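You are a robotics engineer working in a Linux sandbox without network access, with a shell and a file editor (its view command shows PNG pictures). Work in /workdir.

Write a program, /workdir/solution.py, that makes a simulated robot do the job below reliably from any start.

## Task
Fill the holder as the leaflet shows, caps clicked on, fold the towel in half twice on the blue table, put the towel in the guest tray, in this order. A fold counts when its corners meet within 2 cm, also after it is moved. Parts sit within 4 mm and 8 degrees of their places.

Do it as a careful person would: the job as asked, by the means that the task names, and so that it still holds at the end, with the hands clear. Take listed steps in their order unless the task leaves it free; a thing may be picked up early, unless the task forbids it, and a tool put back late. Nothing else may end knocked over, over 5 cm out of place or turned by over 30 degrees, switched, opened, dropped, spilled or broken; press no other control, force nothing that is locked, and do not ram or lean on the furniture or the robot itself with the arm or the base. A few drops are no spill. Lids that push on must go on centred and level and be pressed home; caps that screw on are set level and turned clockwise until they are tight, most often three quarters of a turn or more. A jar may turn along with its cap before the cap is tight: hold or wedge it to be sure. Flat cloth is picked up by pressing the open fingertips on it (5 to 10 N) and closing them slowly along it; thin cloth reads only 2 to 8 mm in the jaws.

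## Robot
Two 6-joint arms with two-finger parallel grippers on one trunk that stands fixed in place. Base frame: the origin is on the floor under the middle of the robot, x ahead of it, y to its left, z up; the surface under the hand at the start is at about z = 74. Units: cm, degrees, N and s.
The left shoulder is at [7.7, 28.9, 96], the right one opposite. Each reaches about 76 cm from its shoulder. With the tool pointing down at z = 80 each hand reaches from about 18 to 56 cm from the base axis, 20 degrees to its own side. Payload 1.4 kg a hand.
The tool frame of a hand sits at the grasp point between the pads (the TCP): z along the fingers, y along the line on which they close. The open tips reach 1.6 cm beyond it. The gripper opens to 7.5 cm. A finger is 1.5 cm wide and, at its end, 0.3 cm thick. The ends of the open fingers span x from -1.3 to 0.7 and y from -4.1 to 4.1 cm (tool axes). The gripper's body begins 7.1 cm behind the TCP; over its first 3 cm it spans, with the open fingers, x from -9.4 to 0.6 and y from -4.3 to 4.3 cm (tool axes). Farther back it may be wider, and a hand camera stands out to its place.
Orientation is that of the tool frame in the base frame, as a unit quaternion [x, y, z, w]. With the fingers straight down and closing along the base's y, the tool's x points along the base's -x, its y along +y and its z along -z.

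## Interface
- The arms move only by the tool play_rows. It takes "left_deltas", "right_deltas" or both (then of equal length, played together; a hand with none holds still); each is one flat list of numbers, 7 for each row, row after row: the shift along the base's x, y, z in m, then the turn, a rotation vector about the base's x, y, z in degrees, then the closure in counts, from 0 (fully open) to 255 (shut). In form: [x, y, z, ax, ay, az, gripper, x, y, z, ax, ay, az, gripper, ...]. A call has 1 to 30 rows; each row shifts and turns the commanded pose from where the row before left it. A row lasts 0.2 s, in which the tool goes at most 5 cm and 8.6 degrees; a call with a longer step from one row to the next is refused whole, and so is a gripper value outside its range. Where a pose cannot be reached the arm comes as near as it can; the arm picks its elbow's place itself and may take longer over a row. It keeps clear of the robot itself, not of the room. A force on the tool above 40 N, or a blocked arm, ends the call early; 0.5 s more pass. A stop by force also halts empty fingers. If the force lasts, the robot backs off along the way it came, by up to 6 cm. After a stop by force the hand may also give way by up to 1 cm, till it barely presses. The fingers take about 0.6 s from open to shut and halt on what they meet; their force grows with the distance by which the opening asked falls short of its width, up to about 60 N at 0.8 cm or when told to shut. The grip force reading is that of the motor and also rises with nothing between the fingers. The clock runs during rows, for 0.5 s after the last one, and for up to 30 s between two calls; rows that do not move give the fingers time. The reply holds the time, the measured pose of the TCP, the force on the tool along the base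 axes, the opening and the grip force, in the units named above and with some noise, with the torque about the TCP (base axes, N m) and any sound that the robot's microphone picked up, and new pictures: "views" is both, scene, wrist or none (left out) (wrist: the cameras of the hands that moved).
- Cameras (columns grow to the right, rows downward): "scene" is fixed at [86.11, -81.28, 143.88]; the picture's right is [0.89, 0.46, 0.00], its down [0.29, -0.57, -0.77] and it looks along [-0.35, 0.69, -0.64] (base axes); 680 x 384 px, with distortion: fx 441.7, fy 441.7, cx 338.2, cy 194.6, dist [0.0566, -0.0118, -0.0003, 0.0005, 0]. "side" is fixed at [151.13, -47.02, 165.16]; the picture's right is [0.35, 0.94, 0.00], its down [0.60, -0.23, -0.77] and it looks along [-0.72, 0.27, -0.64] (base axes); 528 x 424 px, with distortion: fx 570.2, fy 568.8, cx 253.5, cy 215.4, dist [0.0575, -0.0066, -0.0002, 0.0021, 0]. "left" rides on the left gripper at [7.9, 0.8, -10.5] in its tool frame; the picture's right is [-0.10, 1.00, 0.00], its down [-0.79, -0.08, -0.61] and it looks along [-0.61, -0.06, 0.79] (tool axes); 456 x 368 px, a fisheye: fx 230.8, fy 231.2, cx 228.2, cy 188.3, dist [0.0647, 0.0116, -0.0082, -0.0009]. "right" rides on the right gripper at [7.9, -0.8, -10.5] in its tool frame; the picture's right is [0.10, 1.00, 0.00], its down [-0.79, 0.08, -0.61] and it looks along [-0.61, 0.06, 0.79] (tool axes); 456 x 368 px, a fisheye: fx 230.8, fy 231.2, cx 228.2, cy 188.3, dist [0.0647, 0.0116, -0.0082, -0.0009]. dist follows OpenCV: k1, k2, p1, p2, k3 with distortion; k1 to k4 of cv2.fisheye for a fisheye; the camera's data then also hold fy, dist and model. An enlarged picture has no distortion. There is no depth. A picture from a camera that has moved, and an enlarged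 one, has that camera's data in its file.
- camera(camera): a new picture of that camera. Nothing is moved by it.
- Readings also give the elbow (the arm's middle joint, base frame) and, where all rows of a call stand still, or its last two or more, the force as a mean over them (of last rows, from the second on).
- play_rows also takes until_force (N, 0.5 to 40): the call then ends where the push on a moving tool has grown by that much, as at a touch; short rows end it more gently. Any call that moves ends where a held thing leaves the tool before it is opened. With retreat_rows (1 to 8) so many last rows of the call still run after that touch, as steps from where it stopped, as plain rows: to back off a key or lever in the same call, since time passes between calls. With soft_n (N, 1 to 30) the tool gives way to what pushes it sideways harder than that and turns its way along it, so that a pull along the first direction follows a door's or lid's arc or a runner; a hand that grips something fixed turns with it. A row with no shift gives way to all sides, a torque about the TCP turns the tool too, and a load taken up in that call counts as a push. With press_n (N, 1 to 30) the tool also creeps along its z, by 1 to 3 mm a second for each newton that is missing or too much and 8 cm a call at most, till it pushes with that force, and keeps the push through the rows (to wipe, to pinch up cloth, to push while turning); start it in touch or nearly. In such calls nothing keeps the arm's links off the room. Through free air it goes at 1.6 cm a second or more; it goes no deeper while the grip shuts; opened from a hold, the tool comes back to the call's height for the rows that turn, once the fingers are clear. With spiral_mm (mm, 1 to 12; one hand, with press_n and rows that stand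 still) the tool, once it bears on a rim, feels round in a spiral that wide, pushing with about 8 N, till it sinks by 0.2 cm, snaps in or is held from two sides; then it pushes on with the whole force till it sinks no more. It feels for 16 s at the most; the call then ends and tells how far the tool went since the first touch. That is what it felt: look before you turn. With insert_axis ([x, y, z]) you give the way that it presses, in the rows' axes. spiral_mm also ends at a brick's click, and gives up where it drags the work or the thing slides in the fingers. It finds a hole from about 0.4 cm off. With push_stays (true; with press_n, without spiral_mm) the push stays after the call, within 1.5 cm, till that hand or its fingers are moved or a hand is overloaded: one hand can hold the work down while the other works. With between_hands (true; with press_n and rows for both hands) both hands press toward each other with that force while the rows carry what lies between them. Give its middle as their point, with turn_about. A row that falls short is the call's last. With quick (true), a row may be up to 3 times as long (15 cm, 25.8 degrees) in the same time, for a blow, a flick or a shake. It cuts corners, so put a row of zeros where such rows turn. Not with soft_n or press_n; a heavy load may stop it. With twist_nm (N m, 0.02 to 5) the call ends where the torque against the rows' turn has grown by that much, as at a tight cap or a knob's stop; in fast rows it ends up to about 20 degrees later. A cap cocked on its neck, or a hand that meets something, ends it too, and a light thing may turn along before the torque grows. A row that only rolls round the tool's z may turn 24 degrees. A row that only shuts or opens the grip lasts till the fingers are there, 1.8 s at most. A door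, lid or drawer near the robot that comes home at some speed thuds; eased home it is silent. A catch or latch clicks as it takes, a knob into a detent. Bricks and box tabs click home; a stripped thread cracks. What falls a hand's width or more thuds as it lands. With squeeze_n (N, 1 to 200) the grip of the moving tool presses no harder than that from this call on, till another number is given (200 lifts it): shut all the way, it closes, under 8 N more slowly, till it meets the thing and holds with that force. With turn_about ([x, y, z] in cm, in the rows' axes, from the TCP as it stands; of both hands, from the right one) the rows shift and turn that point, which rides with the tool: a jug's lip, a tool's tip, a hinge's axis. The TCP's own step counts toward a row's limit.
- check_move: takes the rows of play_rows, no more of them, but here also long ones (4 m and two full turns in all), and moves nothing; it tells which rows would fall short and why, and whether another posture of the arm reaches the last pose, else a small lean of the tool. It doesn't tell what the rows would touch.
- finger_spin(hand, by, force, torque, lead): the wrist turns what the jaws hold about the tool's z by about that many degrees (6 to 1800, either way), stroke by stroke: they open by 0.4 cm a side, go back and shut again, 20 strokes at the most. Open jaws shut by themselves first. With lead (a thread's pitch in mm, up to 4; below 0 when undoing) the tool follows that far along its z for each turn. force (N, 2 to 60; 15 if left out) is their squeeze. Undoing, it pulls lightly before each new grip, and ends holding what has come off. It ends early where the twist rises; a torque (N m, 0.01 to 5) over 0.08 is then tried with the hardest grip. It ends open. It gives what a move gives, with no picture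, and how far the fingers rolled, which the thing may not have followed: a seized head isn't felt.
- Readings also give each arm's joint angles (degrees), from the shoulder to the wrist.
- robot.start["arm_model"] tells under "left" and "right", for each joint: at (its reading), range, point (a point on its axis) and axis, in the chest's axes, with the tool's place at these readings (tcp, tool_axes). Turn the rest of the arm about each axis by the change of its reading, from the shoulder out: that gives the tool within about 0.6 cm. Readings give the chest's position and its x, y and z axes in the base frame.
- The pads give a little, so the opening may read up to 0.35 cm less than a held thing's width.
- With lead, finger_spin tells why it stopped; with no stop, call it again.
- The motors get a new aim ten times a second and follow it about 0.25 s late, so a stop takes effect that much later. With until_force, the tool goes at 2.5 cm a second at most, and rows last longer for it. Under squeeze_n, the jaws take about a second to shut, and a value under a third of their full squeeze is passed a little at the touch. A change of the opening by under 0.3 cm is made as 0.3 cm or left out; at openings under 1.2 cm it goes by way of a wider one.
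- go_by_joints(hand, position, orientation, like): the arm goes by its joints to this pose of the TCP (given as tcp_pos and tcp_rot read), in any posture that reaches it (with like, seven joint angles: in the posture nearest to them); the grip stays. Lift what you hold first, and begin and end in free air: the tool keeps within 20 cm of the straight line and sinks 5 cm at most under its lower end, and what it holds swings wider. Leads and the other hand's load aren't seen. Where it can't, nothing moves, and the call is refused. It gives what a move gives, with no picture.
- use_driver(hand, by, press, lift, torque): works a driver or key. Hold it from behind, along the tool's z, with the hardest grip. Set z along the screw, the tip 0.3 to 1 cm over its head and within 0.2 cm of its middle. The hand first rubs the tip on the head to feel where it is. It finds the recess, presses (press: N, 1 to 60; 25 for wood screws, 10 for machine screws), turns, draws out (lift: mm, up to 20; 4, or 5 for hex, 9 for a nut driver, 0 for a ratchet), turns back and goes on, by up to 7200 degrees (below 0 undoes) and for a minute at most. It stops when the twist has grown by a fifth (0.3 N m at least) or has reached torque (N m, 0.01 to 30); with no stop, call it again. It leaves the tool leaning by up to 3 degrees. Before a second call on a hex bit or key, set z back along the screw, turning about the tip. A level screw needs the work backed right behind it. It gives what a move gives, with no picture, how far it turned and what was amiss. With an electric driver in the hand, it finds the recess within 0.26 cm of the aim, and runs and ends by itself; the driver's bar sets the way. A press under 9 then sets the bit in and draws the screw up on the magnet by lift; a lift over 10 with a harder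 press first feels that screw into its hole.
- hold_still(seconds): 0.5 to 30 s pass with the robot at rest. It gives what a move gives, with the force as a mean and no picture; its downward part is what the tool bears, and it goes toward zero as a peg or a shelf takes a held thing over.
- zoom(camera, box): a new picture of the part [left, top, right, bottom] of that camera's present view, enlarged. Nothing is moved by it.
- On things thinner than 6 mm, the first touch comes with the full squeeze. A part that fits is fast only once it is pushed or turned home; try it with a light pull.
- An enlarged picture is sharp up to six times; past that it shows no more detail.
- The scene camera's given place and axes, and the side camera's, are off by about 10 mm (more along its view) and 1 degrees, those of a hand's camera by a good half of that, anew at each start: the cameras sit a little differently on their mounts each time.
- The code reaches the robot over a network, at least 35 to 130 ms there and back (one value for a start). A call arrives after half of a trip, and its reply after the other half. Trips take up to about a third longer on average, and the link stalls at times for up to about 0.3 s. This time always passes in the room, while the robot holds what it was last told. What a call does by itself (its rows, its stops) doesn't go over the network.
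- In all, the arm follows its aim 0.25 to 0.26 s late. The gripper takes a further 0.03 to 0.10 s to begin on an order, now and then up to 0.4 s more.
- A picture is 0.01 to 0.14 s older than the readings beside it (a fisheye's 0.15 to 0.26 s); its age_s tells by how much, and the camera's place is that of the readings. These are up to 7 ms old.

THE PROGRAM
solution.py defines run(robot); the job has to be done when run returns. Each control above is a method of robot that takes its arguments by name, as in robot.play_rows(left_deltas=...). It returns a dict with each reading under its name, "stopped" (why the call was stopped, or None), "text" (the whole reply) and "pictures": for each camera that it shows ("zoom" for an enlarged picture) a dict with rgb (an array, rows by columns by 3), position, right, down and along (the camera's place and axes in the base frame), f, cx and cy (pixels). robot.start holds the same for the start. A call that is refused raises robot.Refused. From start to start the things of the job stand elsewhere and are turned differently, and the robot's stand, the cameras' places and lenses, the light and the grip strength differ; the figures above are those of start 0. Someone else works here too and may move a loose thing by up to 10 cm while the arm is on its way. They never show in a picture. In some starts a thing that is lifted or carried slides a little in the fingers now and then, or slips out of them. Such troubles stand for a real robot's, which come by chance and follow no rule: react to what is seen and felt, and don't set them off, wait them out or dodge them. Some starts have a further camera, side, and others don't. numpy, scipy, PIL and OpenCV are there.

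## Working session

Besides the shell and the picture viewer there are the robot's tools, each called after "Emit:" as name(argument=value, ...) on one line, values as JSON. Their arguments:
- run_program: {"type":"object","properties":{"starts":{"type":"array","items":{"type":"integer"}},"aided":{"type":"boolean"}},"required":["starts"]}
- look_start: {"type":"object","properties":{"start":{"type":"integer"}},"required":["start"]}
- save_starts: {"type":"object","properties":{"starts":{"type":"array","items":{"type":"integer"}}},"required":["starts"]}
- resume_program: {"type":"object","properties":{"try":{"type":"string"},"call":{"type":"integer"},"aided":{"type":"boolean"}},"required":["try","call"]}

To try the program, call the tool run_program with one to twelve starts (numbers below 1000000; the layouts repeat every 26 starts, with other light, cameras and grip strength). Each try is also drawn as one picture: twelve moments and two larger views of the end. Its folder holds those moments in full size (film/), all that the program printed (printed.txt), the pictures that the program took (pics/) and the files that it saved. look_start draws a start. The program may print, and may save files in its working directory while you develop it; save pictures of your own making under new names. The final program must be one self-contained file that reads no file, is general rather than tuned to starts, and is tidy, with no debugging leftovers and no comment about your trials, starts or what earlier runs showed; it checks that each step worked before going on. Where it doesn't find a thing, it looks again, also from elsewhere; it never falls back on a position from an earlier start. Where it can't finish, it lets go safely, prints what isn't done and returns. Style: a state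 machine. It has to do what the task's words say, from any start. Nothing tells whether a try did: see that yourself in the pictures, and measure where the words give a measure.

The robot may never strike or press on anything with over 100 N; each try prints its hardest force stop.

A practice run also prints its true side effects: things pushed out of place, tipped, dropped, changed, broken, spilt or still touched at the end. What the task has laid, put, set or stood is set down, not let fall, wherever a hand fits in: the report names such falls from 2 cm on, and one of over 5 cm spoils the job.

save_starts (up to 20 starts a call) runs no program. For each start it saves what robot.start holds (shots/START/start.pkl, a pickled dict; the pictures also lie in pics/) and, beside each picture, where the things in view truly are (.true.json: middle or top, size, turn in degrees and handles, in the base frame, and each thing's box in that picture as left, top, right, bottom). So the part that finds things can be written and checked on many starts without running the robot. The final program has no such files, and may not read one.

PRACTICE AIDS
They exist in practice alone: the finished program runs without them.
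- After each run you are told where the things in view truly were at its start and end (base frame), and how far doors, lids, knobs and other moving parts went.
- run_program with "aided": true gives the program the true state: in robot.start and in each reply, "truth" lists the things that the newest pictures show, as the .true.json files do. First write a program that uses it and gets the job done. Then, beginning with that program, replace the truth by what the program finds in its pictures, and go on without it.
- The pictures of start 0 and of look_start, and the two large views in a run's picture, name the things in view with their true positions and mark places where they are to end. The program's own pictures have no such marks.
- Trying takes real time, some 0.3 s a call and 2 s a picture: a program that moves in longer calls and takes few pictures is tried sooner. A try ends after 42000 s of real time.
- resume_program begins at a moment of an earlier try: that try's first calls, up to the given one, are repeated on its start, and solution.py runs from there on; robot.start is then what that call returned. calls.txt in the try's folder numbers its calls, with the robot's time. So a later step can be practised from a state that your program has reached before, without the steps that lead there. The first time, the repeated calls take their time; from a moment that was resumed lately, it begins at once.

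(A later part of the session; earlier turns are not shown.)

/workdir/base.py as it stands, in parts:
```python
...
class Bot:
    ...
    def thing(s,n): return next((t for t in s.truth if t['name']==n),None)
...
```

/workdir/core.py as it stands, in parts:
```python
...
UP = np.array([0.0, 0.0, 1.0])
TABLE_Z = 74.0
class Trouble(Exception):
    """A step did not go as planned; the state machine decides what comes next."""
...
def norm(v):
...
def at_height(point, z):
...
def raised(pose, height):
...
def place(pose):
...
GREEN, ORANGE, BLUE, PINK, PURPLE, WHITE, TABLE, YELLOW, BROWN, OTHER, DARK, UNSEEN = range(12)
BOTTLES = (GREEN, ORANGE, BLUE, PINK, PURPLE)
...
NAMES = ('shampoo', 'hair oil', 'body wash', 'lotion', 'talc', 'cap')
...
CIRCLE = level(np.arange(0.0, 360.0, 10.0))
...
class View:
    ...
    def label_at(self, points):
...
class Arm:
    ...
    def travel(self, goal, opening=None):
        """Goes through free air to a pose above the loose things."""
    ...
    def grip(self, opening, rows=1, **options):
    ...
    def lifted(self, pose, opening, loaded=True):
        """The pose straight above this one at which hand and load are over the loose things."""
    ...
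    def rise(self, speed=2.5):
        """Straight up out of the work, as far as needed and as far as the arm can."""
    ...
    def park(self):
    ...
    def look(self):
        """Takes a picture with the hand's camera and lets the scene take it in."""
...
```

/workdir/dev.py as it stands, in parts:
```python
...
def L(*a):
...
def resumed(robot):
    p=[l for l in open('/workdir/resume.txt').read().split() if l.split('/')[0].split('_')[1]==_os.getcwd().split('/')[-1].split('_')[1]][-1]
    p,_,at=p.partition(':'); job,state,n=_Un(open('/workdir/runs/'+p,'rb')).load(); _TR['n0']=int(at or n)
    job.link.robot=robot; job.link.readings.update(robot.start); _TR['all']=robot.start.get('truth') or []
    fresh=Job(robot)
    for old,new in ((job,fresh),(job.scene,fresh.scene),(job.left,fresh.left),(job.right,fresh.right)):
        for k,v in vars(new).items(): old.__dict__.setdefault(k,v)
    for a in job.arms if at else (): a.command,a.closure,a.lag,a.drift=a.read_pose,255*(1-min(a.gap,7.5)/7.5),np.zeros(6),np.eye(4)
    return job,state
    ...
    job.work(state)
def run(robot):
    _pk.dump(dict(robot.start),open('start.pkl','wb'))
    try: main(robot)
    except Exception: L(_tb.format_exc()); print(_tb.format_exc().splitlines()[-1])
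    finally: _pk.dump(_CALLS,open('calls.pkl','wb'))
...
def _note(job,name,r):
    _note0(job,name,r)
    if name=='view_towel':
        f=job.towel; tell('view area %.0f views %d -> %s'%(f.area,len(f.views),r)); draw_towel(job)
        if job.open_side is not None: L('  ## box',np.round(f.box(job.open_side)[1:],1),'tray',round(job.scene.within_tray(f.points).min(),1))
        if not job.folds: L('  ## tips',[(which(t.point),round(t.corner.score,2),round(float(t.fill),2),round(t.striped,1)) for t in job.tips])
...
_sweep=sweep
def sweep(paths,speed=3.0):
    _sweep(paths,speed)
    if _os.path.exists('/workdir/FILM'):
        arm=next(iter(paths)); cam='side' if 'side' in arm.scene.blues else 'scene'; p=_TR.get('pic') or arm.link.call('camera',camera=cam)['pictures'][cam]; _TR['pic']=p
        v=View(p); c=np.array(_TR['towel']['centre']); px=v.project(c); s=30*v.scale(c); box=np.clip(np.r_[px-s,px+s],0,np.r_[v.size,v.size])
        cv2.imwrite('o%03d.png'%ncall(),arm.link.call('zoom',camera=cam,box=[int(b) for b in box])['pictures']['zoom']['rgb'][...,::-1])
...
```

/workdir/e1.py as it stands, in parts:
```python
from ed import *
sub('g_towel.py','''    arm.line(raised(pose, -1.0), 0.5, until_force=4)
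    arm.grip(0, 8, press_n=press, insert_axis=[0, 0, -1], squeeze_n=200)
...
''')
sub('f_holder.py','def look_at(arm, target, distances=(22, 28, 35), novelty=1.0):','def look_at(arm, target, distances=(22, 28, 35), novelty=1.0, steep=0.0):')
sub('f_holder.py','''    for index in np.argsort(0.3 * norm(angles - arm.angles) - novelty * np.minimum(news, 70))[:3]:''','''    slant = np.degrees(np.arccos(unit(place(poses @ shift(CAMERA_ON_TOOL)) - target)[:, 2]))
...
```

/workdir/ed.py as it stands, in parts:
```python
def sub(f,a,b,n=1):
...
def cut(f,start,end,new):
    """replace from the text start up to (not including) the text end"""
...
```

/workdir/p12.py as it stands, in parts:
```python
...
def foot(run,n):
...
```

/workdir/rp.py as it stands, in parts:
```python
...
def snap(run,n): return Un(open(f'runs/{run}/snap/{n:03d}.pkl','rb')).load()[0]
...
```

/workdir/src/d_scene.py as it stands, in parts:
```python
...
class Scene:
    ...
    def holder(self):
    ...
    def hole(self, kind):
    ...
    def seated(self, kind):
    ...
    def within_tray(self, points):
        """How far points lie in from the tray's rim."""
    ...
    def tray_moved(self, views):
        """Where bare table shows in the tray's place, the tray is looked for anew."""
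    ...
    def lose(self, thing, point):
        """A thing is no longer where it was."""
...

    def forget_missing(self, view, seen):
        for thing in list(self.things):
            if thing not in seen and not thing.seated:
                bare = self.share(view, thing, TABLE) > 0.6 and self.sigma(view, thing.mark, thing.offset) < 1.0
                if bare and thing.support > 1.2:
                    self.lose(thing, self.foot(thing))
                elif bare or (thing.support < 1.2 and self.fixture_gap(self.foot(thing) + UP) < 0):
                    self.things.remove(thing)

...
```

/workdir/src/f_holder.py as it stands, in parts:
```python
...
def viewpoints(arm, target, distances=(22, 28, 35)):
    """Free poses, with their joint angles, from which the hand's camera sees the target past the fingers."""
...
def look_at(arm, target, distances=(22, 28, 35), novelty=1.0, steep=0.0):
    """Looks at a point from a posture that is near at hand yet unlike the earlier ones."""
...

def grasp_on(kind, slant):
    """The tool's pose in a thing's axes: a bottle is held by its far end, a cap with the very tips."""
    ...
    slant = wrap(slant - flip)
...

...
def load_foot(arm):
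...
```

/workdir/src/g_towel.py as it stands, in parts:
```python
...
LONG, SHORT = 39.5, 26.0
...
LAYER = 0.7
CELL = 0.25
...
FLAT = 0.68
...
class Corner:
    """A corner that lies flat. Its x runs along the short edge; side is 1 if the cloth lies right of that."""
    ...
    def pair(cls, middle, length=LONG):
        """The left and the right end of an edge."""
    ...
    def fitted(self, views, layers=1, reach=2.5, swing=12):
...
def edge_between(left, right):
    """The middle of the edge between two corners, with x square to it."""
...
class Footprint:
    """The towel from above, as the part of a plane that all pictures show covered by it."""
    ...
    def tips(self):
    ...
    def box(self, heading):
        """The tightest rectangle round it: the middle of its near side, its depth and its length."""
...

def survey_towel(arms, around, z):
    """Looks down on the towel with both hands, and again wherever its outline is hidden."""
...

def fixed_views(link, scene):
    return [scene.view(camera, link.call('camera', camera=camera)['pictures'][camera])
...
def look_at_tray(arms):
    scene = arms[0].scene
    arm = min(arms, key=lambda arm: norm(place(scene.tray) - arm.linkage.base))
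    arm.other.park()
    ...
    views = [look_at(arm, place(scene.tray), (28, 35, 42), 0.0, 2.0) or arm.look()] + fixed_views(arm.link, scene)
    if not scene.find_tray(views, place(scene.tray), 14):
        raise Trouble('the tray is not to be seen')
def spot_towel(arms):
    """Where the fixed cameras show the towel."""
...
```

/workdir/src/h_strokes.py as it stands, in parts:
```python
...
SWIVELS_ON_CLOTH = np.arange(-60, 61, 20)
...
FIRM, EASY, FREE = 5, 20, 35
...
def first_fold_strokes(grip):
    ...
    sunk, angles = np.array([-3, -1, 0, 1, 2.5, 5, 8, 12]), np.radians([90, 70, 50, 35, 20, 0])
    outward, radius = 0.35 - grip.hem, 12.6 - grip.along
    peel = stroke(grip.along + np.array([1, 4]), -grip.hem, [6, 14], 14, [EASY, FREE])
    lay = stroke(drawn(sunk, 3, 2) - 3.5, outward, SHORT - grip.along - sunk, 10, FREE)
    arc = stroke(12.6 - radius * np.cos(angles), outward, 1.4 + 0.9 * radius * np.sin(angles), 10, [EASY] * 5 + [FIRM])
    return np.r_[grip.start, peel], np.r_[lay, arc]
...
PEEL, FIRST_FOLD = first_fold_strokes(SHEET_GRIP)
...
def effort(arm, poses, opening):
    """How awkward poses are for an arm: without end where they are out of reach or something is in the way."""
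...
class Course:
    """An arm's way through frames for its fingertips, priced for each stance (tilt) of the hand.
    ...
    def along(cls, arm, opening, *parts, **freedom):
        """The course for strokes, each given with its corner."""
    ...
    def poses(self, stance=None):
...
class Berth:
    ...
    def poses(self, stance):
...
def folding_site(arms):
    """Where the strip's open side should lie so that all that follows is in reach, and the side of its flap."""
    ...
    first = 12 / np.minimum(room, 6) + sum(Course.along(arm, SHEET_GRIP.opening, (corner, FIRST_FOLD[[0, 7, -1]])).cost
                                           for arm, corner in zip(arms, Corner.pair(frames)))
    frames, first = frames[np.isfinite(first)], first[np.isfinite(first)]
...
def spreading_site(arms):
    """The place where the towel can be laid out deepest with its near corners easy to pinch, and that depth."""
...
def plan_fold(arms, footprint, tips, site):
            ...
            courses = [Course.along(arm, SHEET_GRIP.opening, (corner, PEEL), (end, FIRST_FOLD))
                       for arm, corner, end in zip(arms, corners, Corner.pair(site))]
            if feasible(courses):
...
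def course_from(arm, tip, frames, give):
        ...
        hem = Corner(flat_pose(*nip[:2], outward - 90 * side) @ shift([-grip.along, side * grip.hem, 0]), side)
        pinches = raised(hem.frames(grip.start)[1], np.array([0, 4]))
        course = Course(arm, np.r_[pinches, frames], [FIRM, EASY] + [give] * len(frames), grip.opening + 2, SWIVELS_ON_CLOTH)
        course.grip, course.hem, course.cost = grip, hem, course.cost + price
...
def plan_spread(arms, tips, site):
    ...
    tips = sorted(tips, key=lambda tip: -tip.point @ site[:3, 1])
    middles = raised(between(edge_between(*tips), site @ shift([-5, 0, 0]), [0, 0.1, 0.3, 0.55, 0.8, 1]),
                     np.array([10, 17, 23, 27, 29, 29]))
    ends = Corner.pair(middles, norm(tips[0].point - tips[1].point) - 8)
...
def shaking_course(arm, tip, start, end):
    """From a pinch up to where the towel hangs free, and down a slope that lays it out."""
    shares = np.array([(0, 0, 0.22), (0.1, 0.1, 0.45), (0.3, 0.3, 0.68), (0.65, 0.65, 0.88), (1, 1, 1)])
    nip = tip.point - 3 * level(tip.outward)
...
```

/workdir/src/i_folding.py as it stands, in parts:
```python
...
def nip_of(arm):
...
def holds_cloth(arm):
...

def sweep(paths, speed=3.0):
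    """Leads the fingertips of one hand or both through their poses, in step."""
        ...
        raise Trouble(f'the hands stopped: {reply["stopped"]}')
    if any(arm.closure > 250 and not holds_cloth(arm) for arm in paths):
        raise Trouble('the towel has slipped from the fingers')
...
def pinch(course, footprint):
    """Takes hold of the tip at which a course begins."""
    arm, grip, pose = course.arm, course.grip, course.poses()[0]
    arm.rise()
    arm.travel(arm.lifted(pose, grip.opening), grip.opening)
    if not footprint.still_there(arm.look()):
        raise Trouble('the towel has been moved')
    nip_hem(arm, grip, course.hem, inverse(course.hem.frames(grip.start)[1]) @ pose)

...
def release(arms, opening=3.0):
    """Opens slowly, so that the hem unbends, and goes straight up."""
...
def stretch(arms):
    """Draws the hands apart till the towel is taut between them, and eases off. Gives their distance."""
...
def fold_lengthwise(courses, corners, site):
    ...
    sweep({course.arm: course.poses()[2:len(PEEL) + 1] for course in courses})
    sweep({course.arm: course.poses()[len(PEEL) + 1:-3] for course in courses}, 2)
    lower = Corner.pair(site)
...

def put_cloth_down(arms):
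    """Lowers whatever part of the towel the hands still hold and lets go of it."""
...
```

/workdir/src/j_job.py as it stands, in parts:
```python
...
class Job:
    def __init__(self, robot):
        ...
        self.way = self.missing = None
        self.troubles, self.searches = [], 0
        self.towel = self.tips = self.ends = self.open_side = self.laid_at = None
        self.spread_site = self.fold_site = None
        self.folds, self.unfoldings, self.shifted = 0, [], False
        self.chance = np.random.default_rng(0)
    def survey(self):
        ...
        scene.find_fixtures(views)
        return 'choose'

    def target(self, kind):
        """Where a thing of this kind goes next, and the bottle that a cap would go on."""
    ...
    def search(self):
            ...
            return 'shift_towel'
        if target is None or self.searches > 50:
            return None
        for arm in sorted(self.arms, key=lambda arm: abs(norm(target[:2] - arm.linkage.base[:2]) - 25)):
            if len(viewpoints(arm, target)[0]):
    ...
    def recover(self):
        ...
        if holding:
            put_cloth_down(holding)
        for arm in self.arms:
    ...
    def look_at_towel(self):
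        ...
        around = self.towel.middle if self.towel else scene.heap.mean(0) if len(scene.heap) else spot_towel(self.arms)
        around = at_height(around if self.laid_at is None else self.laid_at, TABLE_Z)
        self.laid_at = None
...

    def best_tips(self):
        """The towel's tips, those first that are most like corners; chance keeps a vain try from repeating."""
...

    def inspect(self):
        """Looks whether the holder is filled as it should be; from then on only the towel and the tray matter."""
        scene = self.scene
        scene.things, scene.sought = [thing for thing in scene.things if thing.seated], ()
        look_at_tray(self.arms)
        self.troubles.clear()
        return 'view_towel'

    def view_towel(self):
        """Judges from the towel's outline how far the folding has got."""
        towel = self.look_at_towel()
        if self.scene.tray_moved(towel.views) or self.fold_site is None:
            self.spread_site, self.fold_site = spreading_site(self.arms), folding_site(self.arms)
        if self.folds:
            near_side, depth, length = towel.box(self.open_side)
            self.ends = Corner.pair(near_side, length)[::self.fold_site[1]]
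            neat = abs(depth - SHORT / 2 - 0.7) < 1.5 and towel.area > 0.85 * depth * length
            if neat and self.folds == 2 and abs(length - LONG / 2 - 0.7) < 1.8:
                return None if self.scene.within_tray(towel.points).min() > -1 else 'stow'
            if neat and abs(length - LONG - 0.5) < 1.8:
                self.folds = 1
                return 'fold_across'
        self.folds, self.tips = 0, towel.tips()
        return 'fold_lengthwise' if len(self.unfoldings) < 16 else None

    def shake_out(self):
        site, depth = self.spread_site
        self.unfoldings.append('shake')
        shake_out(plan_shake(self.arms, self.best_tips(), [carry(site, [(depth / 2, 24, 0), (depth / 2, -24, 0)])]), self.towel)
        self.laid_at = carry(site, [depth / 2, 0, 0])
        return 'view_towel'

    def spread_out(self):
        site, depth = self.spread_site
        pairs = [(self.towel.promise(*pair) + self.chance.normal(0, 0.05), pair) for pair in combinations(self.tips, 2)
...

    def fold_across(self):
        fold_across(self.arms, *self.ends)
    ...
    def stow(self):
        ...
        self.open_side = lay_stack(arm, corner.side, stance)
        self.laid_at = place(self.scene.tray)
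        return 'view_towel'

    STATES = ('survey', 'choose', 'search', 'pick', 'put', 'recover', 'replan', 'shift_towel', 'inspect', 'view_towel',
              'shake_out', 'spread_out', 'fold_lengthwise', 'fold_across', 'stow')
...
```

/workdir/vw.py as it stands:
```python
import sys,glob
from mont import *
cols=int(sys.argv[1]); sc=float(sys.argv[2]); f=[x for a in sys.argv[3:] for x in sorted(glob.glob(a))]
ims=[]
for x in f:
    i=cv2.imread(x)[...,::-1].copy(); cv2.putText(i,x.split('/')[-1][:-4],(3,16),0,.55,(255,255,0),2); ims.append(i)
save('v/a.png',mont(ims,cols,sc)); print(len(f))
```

View /workdir/v/a.png

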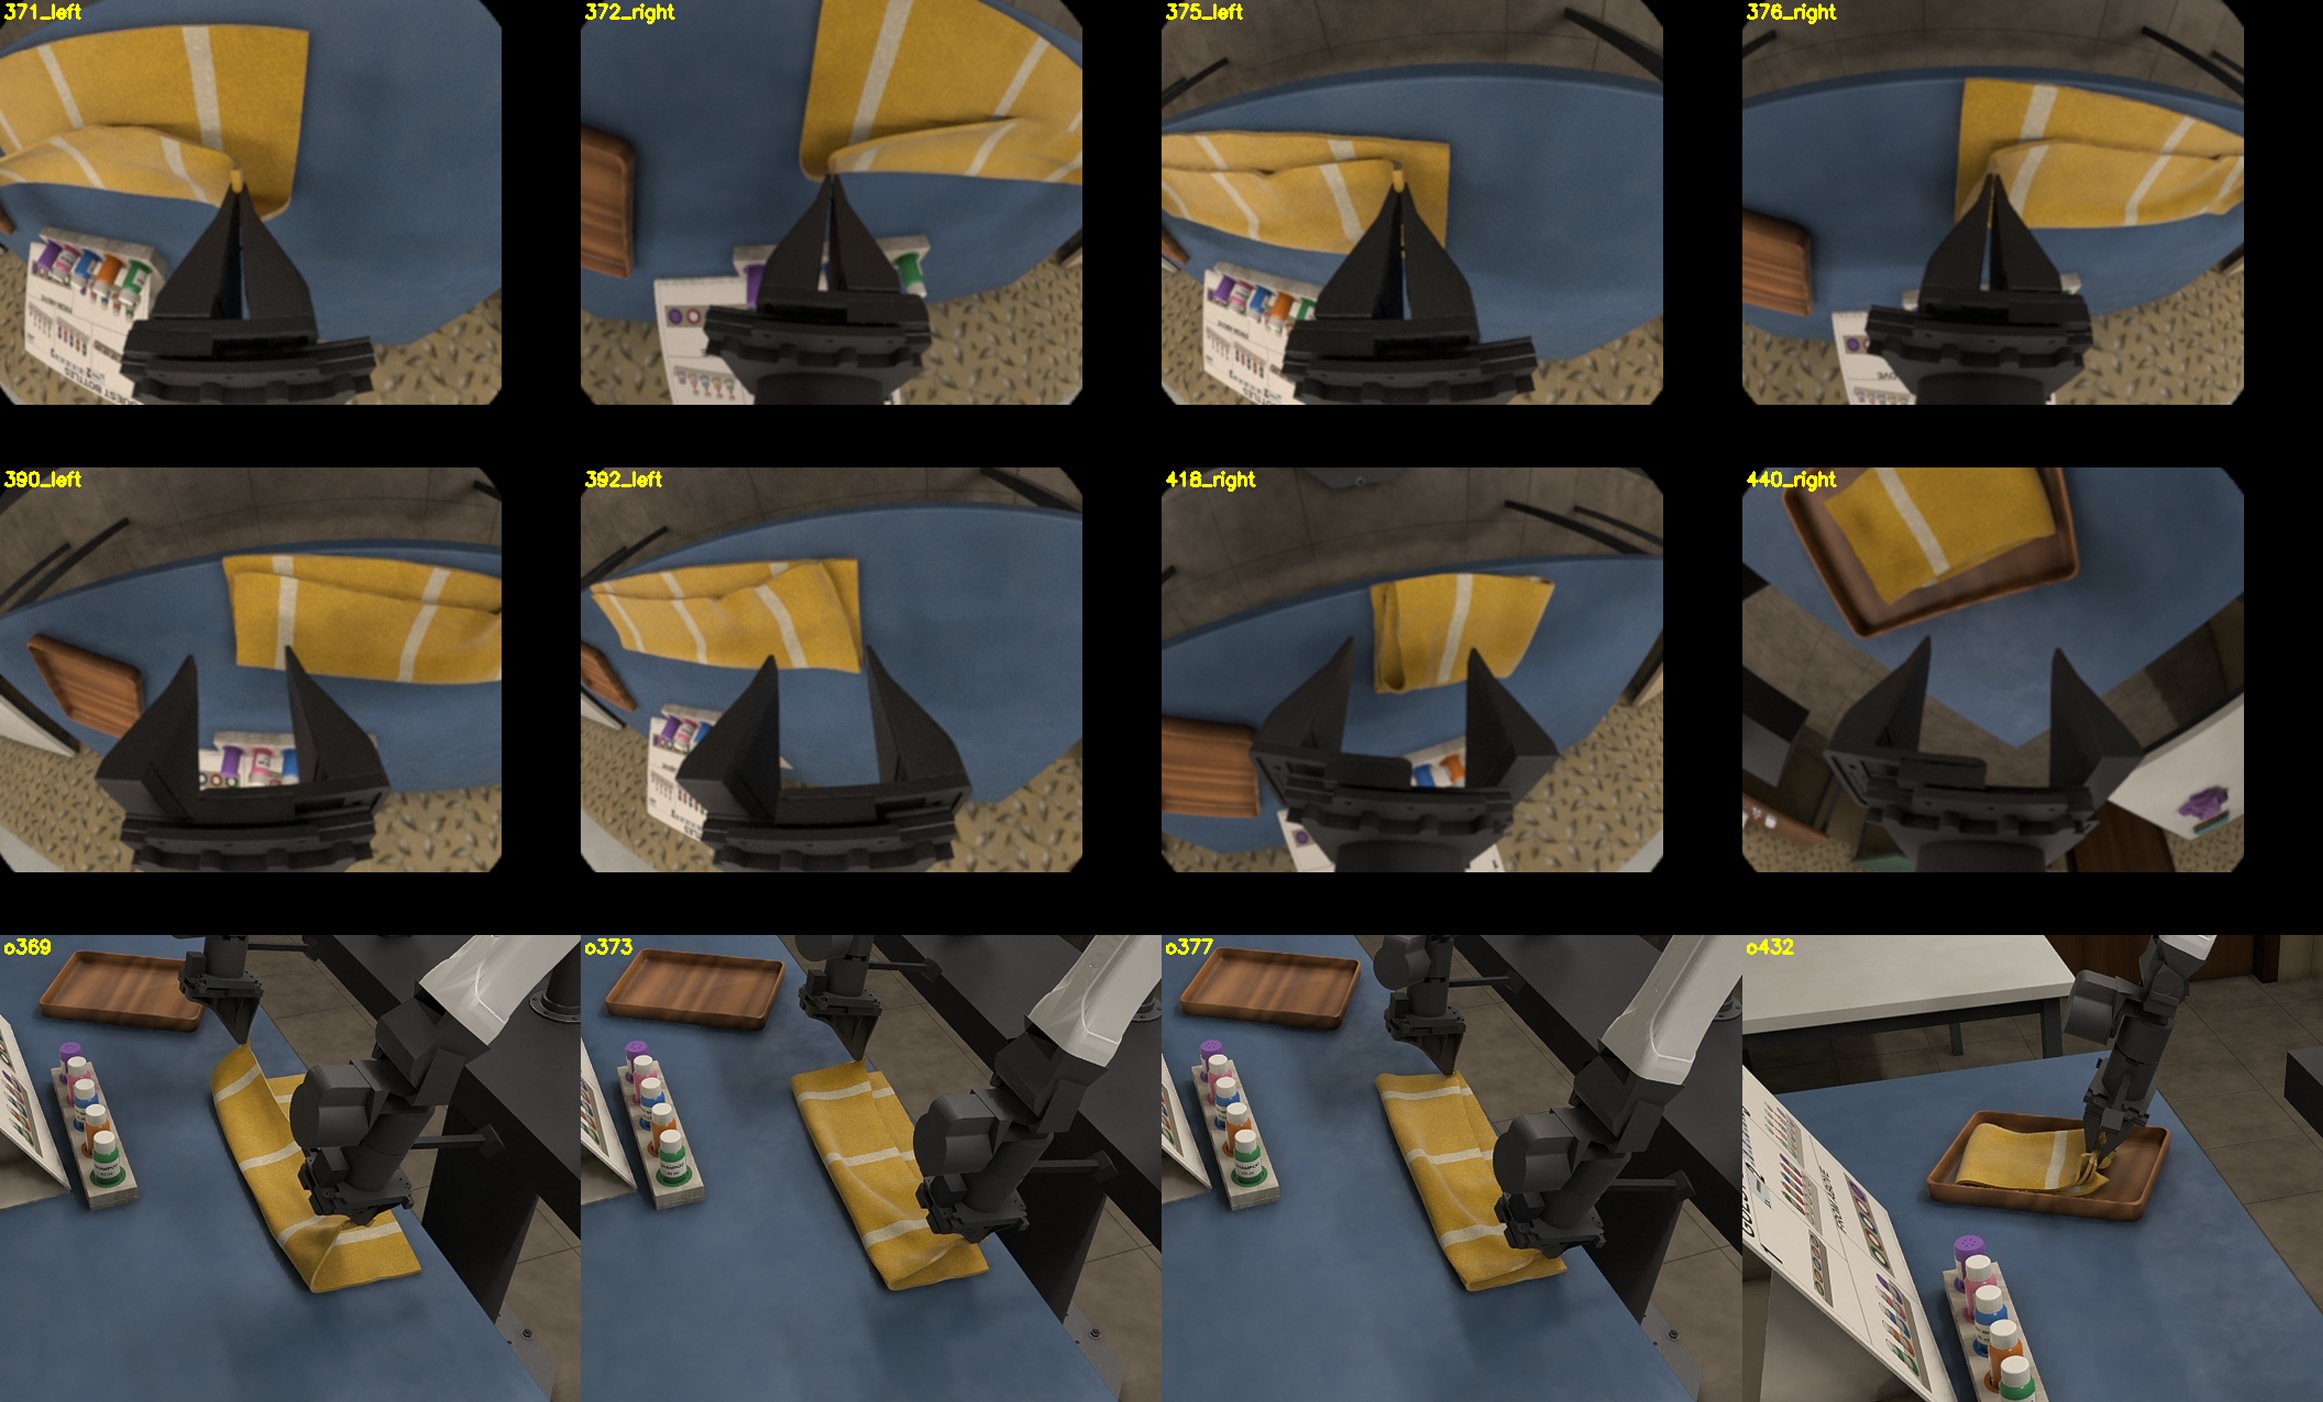

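```bash
cd /workdir && python - <<'E'
from ed import *
sub('f_holder.py','''def grasp_on(''','''def look_with_either(arms, target, novelty, steep=0.0):
    """A picture of a point by the hand that is better placed for it, or none."""
    for arm in sorted(arms, key=lambda arm: abs(norm(target[:2] - arm.linkage.base[:2]) - 25)):
        if len(viewpoints(arm, target)[0]) or norm(place(arm.other.pose) - target) < 35:
            arm.other.park()
            arm.rise()
            view = look_at(arm, target, (28, 34, 40) if steep else (22, 28, 35), novelty, steep)
            if view:
                return [view]
    return []


def grasp_on(''')
cut('g_towel.py','def survey_towel','def fixed_views','''def survey_towel(arms, around, layers):
    """Looks down on the towel from two places, and again wherever its outline is hidden."""
    aside = arms[0].scene.table[:3, 0] * (9 if layers < 4 else 3)
    views, targets = [], [around - aside, around + aside]
    for _ in range(3):
        for target in targets:
            views += look_with_either(arms, target, 0.0, 2.0)
        footprint = Footprint(views or fixed_views(arms[0].link, arms[0].scene), around, around[2] + LAYER * layers / 2)
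        if footprint.area < 100:
            around, views = spot_towel(arms), []
            targets = [around - aside, around + aside]
        elif len(footprint.hidden) * CELL ** 2 > 12:
            targets = footprint.hidden[np.argsort(footprint.hidden @ aside)[[0, -1]]]
        else:
            break
    if footprint.area < 100:
        raise Trouble('the towel is not to be seen')
    return footprint


''')
cut('g_towel.py','    arm = min(arms, key=lambda arm: norm(place(scene.tray)','    if not scene.find_tray','''    views = look_with_either(arms, place(scene.tray), 0.0, 2.0) + fixed_views(arms[0].link, scene)
''')
sub('d_scene.py','''    def forget_missing(''','''    def stands(self, view, bottle):
        """Whether the shoulder of a seated bottle shows where it should."""
        shoulder = self.foot(bottle) + 5.6 * UP + 1.3 * CIRCLE[CIRCLE @ (view.eye - self.foot(bottle)) > 0]
        return bottle in view.seen or np.mean(view.label_at(shoulder) == bottle.kind) > 0.25

    def forget_missing(''')
sub('h_strokes.py','''    outward, radius = 0.35 - grip.hem, 12.6 - grip.along
''','''    radius = 12.6 - grip.along
''')
sub('h_strokes.py','- 3.5, outward, SHORT','- 3.5, 0, SHORT')
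sub('h_strokes.py','np.cos(angles), outward, 1.4 +','np.cos(angles), 0, 1.7 +')
sub('h_strokes.py','for arm, corner in zip(arms, Corner.pair(frames)))','for arm, corner in zip(arms, Corner.pair(frames, LONG - 2)))')
sub('h_strokes.py','zip(arms, corners, Corner.pair(site))]','zip(arms, corners, Corner.pair(site, LONG - 4))]')
cut('i_folding.py','    sweep({course.arm: course.poses()[len(PEEL) + 1:-3]','def fold_across','''    span, lower = stretch(arms), Corner.pair(site)

    def follow(rows, speed):
        sweep({course.arm: Course.along(course.arm, 3, (end, rows)).poses(course.costs.argmin())
               for course, end in zip(courses, Corner.pair(edge_between(*lower), span))}, speed)

    follow(FIRST_FOLD[:-3], 2)
    for rows, reach, speed in ((FIRST_FOLD[-3:-1], 6, 1.5), (FIRST_FOLD[-1:], 2.5, 1)):
        seen = [corner.fitted([arm.look()], 1, reach, 20) for arm, corner in zip(arms, lower)]
        if min(corner.score for corner in seen) < FLAT - 0.1 or abs(norm(seen[0].point - seen[1].point) - LONG) > 1.5:
            follow(FIRST_FOLD[[-5, -7, -9, 0]], 2)
            return None
        lower = Corner.pair(edge_between(*seen))
        follow(rows, speed)
    release(arms)
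    return edge_between(*lower)


''')
cut('j_job.py',"        for arm in sorted(self.arms, key=lambda arm: abs(norm(target","        return 'choose'\n\n    def pick",'''        look_with_either(self.arms, target, 0.3)
''')
cut('j_job.py','        around = at_height(around if','    def best_tips','''        around, self.laid_at = at_height(around, TABLE_Z) if self.laid_at is None else self.laid_at, None
        self.towel = survey_towel(self.arms, around, 2 ** self.folds)
        return self.towel

''')
cut('j_job.py','    def inspect','    def shake_out','''    def inspect(self):
        """Looks whether the holder is filled as it should be; from then on only the towel and the tray matter."""
        scene = self.scene
        views = [view for kind in (ORANGE, PINK) for view in look_with_either(self.arms, scene.hole(kind) + 4 * UP, 0.5)]
        for bottle in map(scene.seated, BOTTLES):
            if views and not any(scene.stands(view, bottle) for view in views):
                scene.lose(bottle, scene.foot(bottle))
                return 'choose'
        scene.things, scene.sought = [thing for thing in scene.things if thing.seated], ()
        self.troubles = 0
        look_at_tray(self.arms)
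        return 'view_towel'

    def view_towel(self):
        """Judges from the towel's outline how far the folding has got. An untidy towel is opened and folded again."""
        towel = self.look_at_towel()
        if self.scene.tray_moved(towel.views) or self.fold_site is None:
            self.spread_site, self.fold_site = spreading_site(self.arms), folding_site(self.arms)
        if self.folds:
            near_side, depth, length = towel.box(self.open_side)
            self.ends = Corner.pair(near_side, length)[::self.fold_site[1]]
            in_tray = self.scene.within_tray(towel.points).min() > -2
            leeway = 1.5 + in_tray + 0.5 * self.refolds
            neat = abs(depth - SHORT / 2 - 0.9) < leeway and towel.area > 0.8 * depth * length
            if neat and self.folds == 2 and abs(length - LONG / 2 - 0.5) < leeway:
                return 'finish' if in_tray else 'stow'
            if neat and abs(length - LONG - 0.7) < leeway:
                self.folds = 1
                return 'fold_across'
            self.refolds += 1
        self.folds, self.tips = 0, towel.tips()
        return 'fold_lengthwise' if len(self.unfoldings) < 12 else 'give_up'

''')
sub('j_job.py',"self.laid_at = place(self.scene.tray)","self.laid_at = place(self.scene.tray) + 0.8 * UP")
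sub('j_job.py',"self.searches > 50:\n            return None","self.searches > 50:\n            return 'give_up'")
sub('j_job.py',"self.troubles, self.searches = [], 0","self.troubles = self.searches = self.folds = self.refolds = 0")
sub('j_job.py',"self.folds, self.unfoldings, self.shifted = 0, [], False","self.unfoldings, self.shifted = [], False")
cut('j_job.py','    STATES = (','def run(','''    def finish(self):
        self.withdraw()
        print('Done: the holder is filled and the folded towel lies in the tray.')

    def give_up(self):
        self.withdraw()
        for kind in BOTTLES:
            bottle = self.scene.seated(kind)
            if bottle is None:
                print(f'Not done: the {NAMES[kind]} is not in the holder.')
            if kind != PURPLE and not (bottle and bottle.capped):
                print(f'Not done: the {NAMES[kind]} has no cap on.')
        print(f'Not done: the towel does not lie folded in the tray; {self.folds} of its 2 folds are made.')

    def withdraw(self):
        """Sets down what the hands still hold and takes them away from the work."""
        for arm in self.arms:
            try:
                if arm.load or holds_cloth(arm):
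                    put_down([arm])
                arm.park()
            except Trouble as trouble:
                print(f'The {arm.hand} arm stays where it is: {trouble}.')

    STATES = ('survey', 'choose', 'search', 'pick', 'put', 'recover', 'replan', 'shift_towel', 'inspect', 'view_towel',
              'shake_out', 'spread_out', 'fold_lengthwise', 'fold_across', 'stow', 'finish', 'give_up')

    def work(self, state):
        """Runs the states, each of which names the next one."""
        while state in self.STATES:
            try:
                state = getattr(self, state)()
            except Trouble as trouble:
                print(f'Setback in {state}: {trouble}.')
                self.troubles += 1
                state = 'recover' if self.troubles < 10 else 'give_up'


''')
sub('j_job.py','put_cloth_down(holding)','put_down(holding)')
cut('i_folding.py','def put_cloth_down',None,'''def put_down(arms):
    """Lowers whatever the hands still hold as far as there is room, and lets go of it."""
    paths = {}
    for arm in arms:
        lowest = load_foot(arm)[2] if arm.load else nip_of(arm)[2] - 3
        way = raised(arm.pose, np.linspace(0, min(0, TABLE_Z - lowest), 24))
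        free = np.isfinite(effort(arm, way, 3.5))
        paths[arm] = way[[np.argmin(np.r_[free[1:], False])]]
    sweep(paths, held=False)
    for arm in arms:
        arm.load = None
    release(arms, 4.2)


''')
sub('i_folding.py','def sweep(paths, speed=3.0):','def sweep(paths, speed=3.0, held=True):')
sub('i_folding.py',"if any(arm.closure > 250 and not holds_cloth(arm) for arm in paths):","if held and not all(map(holds_cloth, paths)):")
sub('./dev.py','''def sweep(paths,speed=3.0):
    _sweep(paths,speed)''','''def sweep(paths,speed=3.0,held=True):
    _sweep(paths,speed,held)''')
sub('./dev.py',"    fresh=Job(robot)\n","    fresh=Job(robot); job.troubles=0\n")
sub('./dev.py',"if job.open_side is not None: L(","if job.open_side is not None and (job.folds or job.refolds>_TR.get('rf',0)): _TR['rf']=job.refolds; L(")
E
cat > p13.py <<'E'
from p12 import *
job=snap('055_start29',253); job.scene.sought=()
for n in (253,281,350,387):
    job=snap('055_start29',n); sc=job.scene
    for v in job.towel.views:
        print(n,[(b in v.seen,round(np.mean(v.label_at(sc.foot(b) + 5.6 * UP + 1.3 * CIRCLE[CIRCLE @ (v.eye - sc.foot(b)) > 0])==b.kind),2)) for b in map(sc.seated,BOTTLES)])
E
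python build.py dev.py && python p13.py; rm FILM; grep -B6 "cannot reach" runs/055_start29/log.txt | cut -c1-150
```

```text
253 [(True, 0.56), (True, 0.78), (True, 0.72), (True, 1.0), (False, 0.33)]
253 [(False, 0.0), (False, 0.0), (False, 0.0), (False, 0.0), (True, 1.0)]
281 [(True, 1.0), (True, 0.94), (True, 0.89), (True, 1.0), (True, 1.0)]
281 [(True, 1.0), (True, 0.83), (False, 0.0), (False, 0.56), (True, 1.0)]
281 [(True, 1.0), (True, 0.94), (False, 0.56), (False, 0.0), (False, 0.0)]
281 [(True, 1.0), (True, 0.94), (True, 0.89), (False, 0.0), (False, 0.0)]
350 [(True, 1.0), (True, 0.94), (False, 0.0), (False, 0.0), (False, 0.0)]
350 [(False, 0.0), (False, 0.78), (True, 0.61), (True, 1.0), (False, 0.28)]
387 [(True, 1.0), (False, 0.67), (False, 0.0), (False, 0.0), (False, 0.0)]
387 [(False, 0.0), (False, 0.33), (True, 0.56), (False, 0.39), (False, 0.0)]
  ## box [17.4 19.7] tray -49.6
  ## tips [('c1:19.7', 0.61, 0.36, 0.6), ('c3:11.0', 0.84, 0.34, 1.0), ('c3:1.6', 0.89, 0.27, 1.0), ('c1:10.9', 0.69, 0.29, 0.2)]
== fold_lengthwise call 464 real 964
== spread_out call 464 real 964
== shake_out call 464 real 964
465 t804 park>travel>pass_through 17  r [ 20.14 -50.18 101.02] F[ 1.2 -1.4  1.4] gap 7.47/0.0 
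   TROUBLE the left arm cannot reach that pose
```

```bash
cd /workdir && python - <<'E'
from ed import *
cut('d_scene.py','    def stands(','    def forget_missing','''    def absent(self, views, bottle):
        """Whether the pictures show the place of a seated bottle's shoulder without its colour."""
        foot = self.foot(bottle)
        labels = np.array([view.label_at(foot + 5.6 * UP + 1.3 * CIRCLE) for view in views])
        return np.sum(labels < DARK) > 30 and np.sum(labels == bottle.kind) < 3

''')
sub('j_job.py','views and not any(scene.stands(view, bottle) for view in views)','scene.absent(views, bottle)')
sub('h_strokes.py','np.array([0, 4]))','np.array([0, 4, 10.5]))')
sub('h_strokes.py','''        course = Course(arm, np.r_[pinches, frames], [FIRM, EASY] + [give] * len(frames), grip.opening + 2, SWIVELS_ON_CLOTH)''','''        course = Course(arm, np.r_[pinches, frames], [FIRM, 10, EASY] + [give] * len(frames), grip.opening + 2, SWIVELS_ON_CLOTH)''')
sub('h_strokes.py','''[0, 0.1, 0.3, 0.55, 0.8, 1]),
                     np.array([10, 17, 23, 27, 29, 29]))''','''[0.1, 0.3, 0.55, 0.8, 1]),
                     np.array([17, 23, 27, 29, 29]))''')
sub('h_strokes.py','[(0, 0, 0.22), (0.1','[(0.1')
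sub('i_folding.py','''    arm, grip, pose = course.arm, course.grip, course.poses()[0]
    arm.rise()
    arm.travel(arm.lifted(pose, grip.opening), grip.opening)''','''    arm, grip, poses = course.arm, course.grip, course.poses()
    arm.rise()
    arm.travel(poses[2], grip.opening)''')
sub('i_folding.py','[1]) @ pose)','[1]) @ poses[0])')
E
python build.py dev.py && python -c "import solution"; rm runs/055_start29/snap/[67]*
```

```text
(no output)
```

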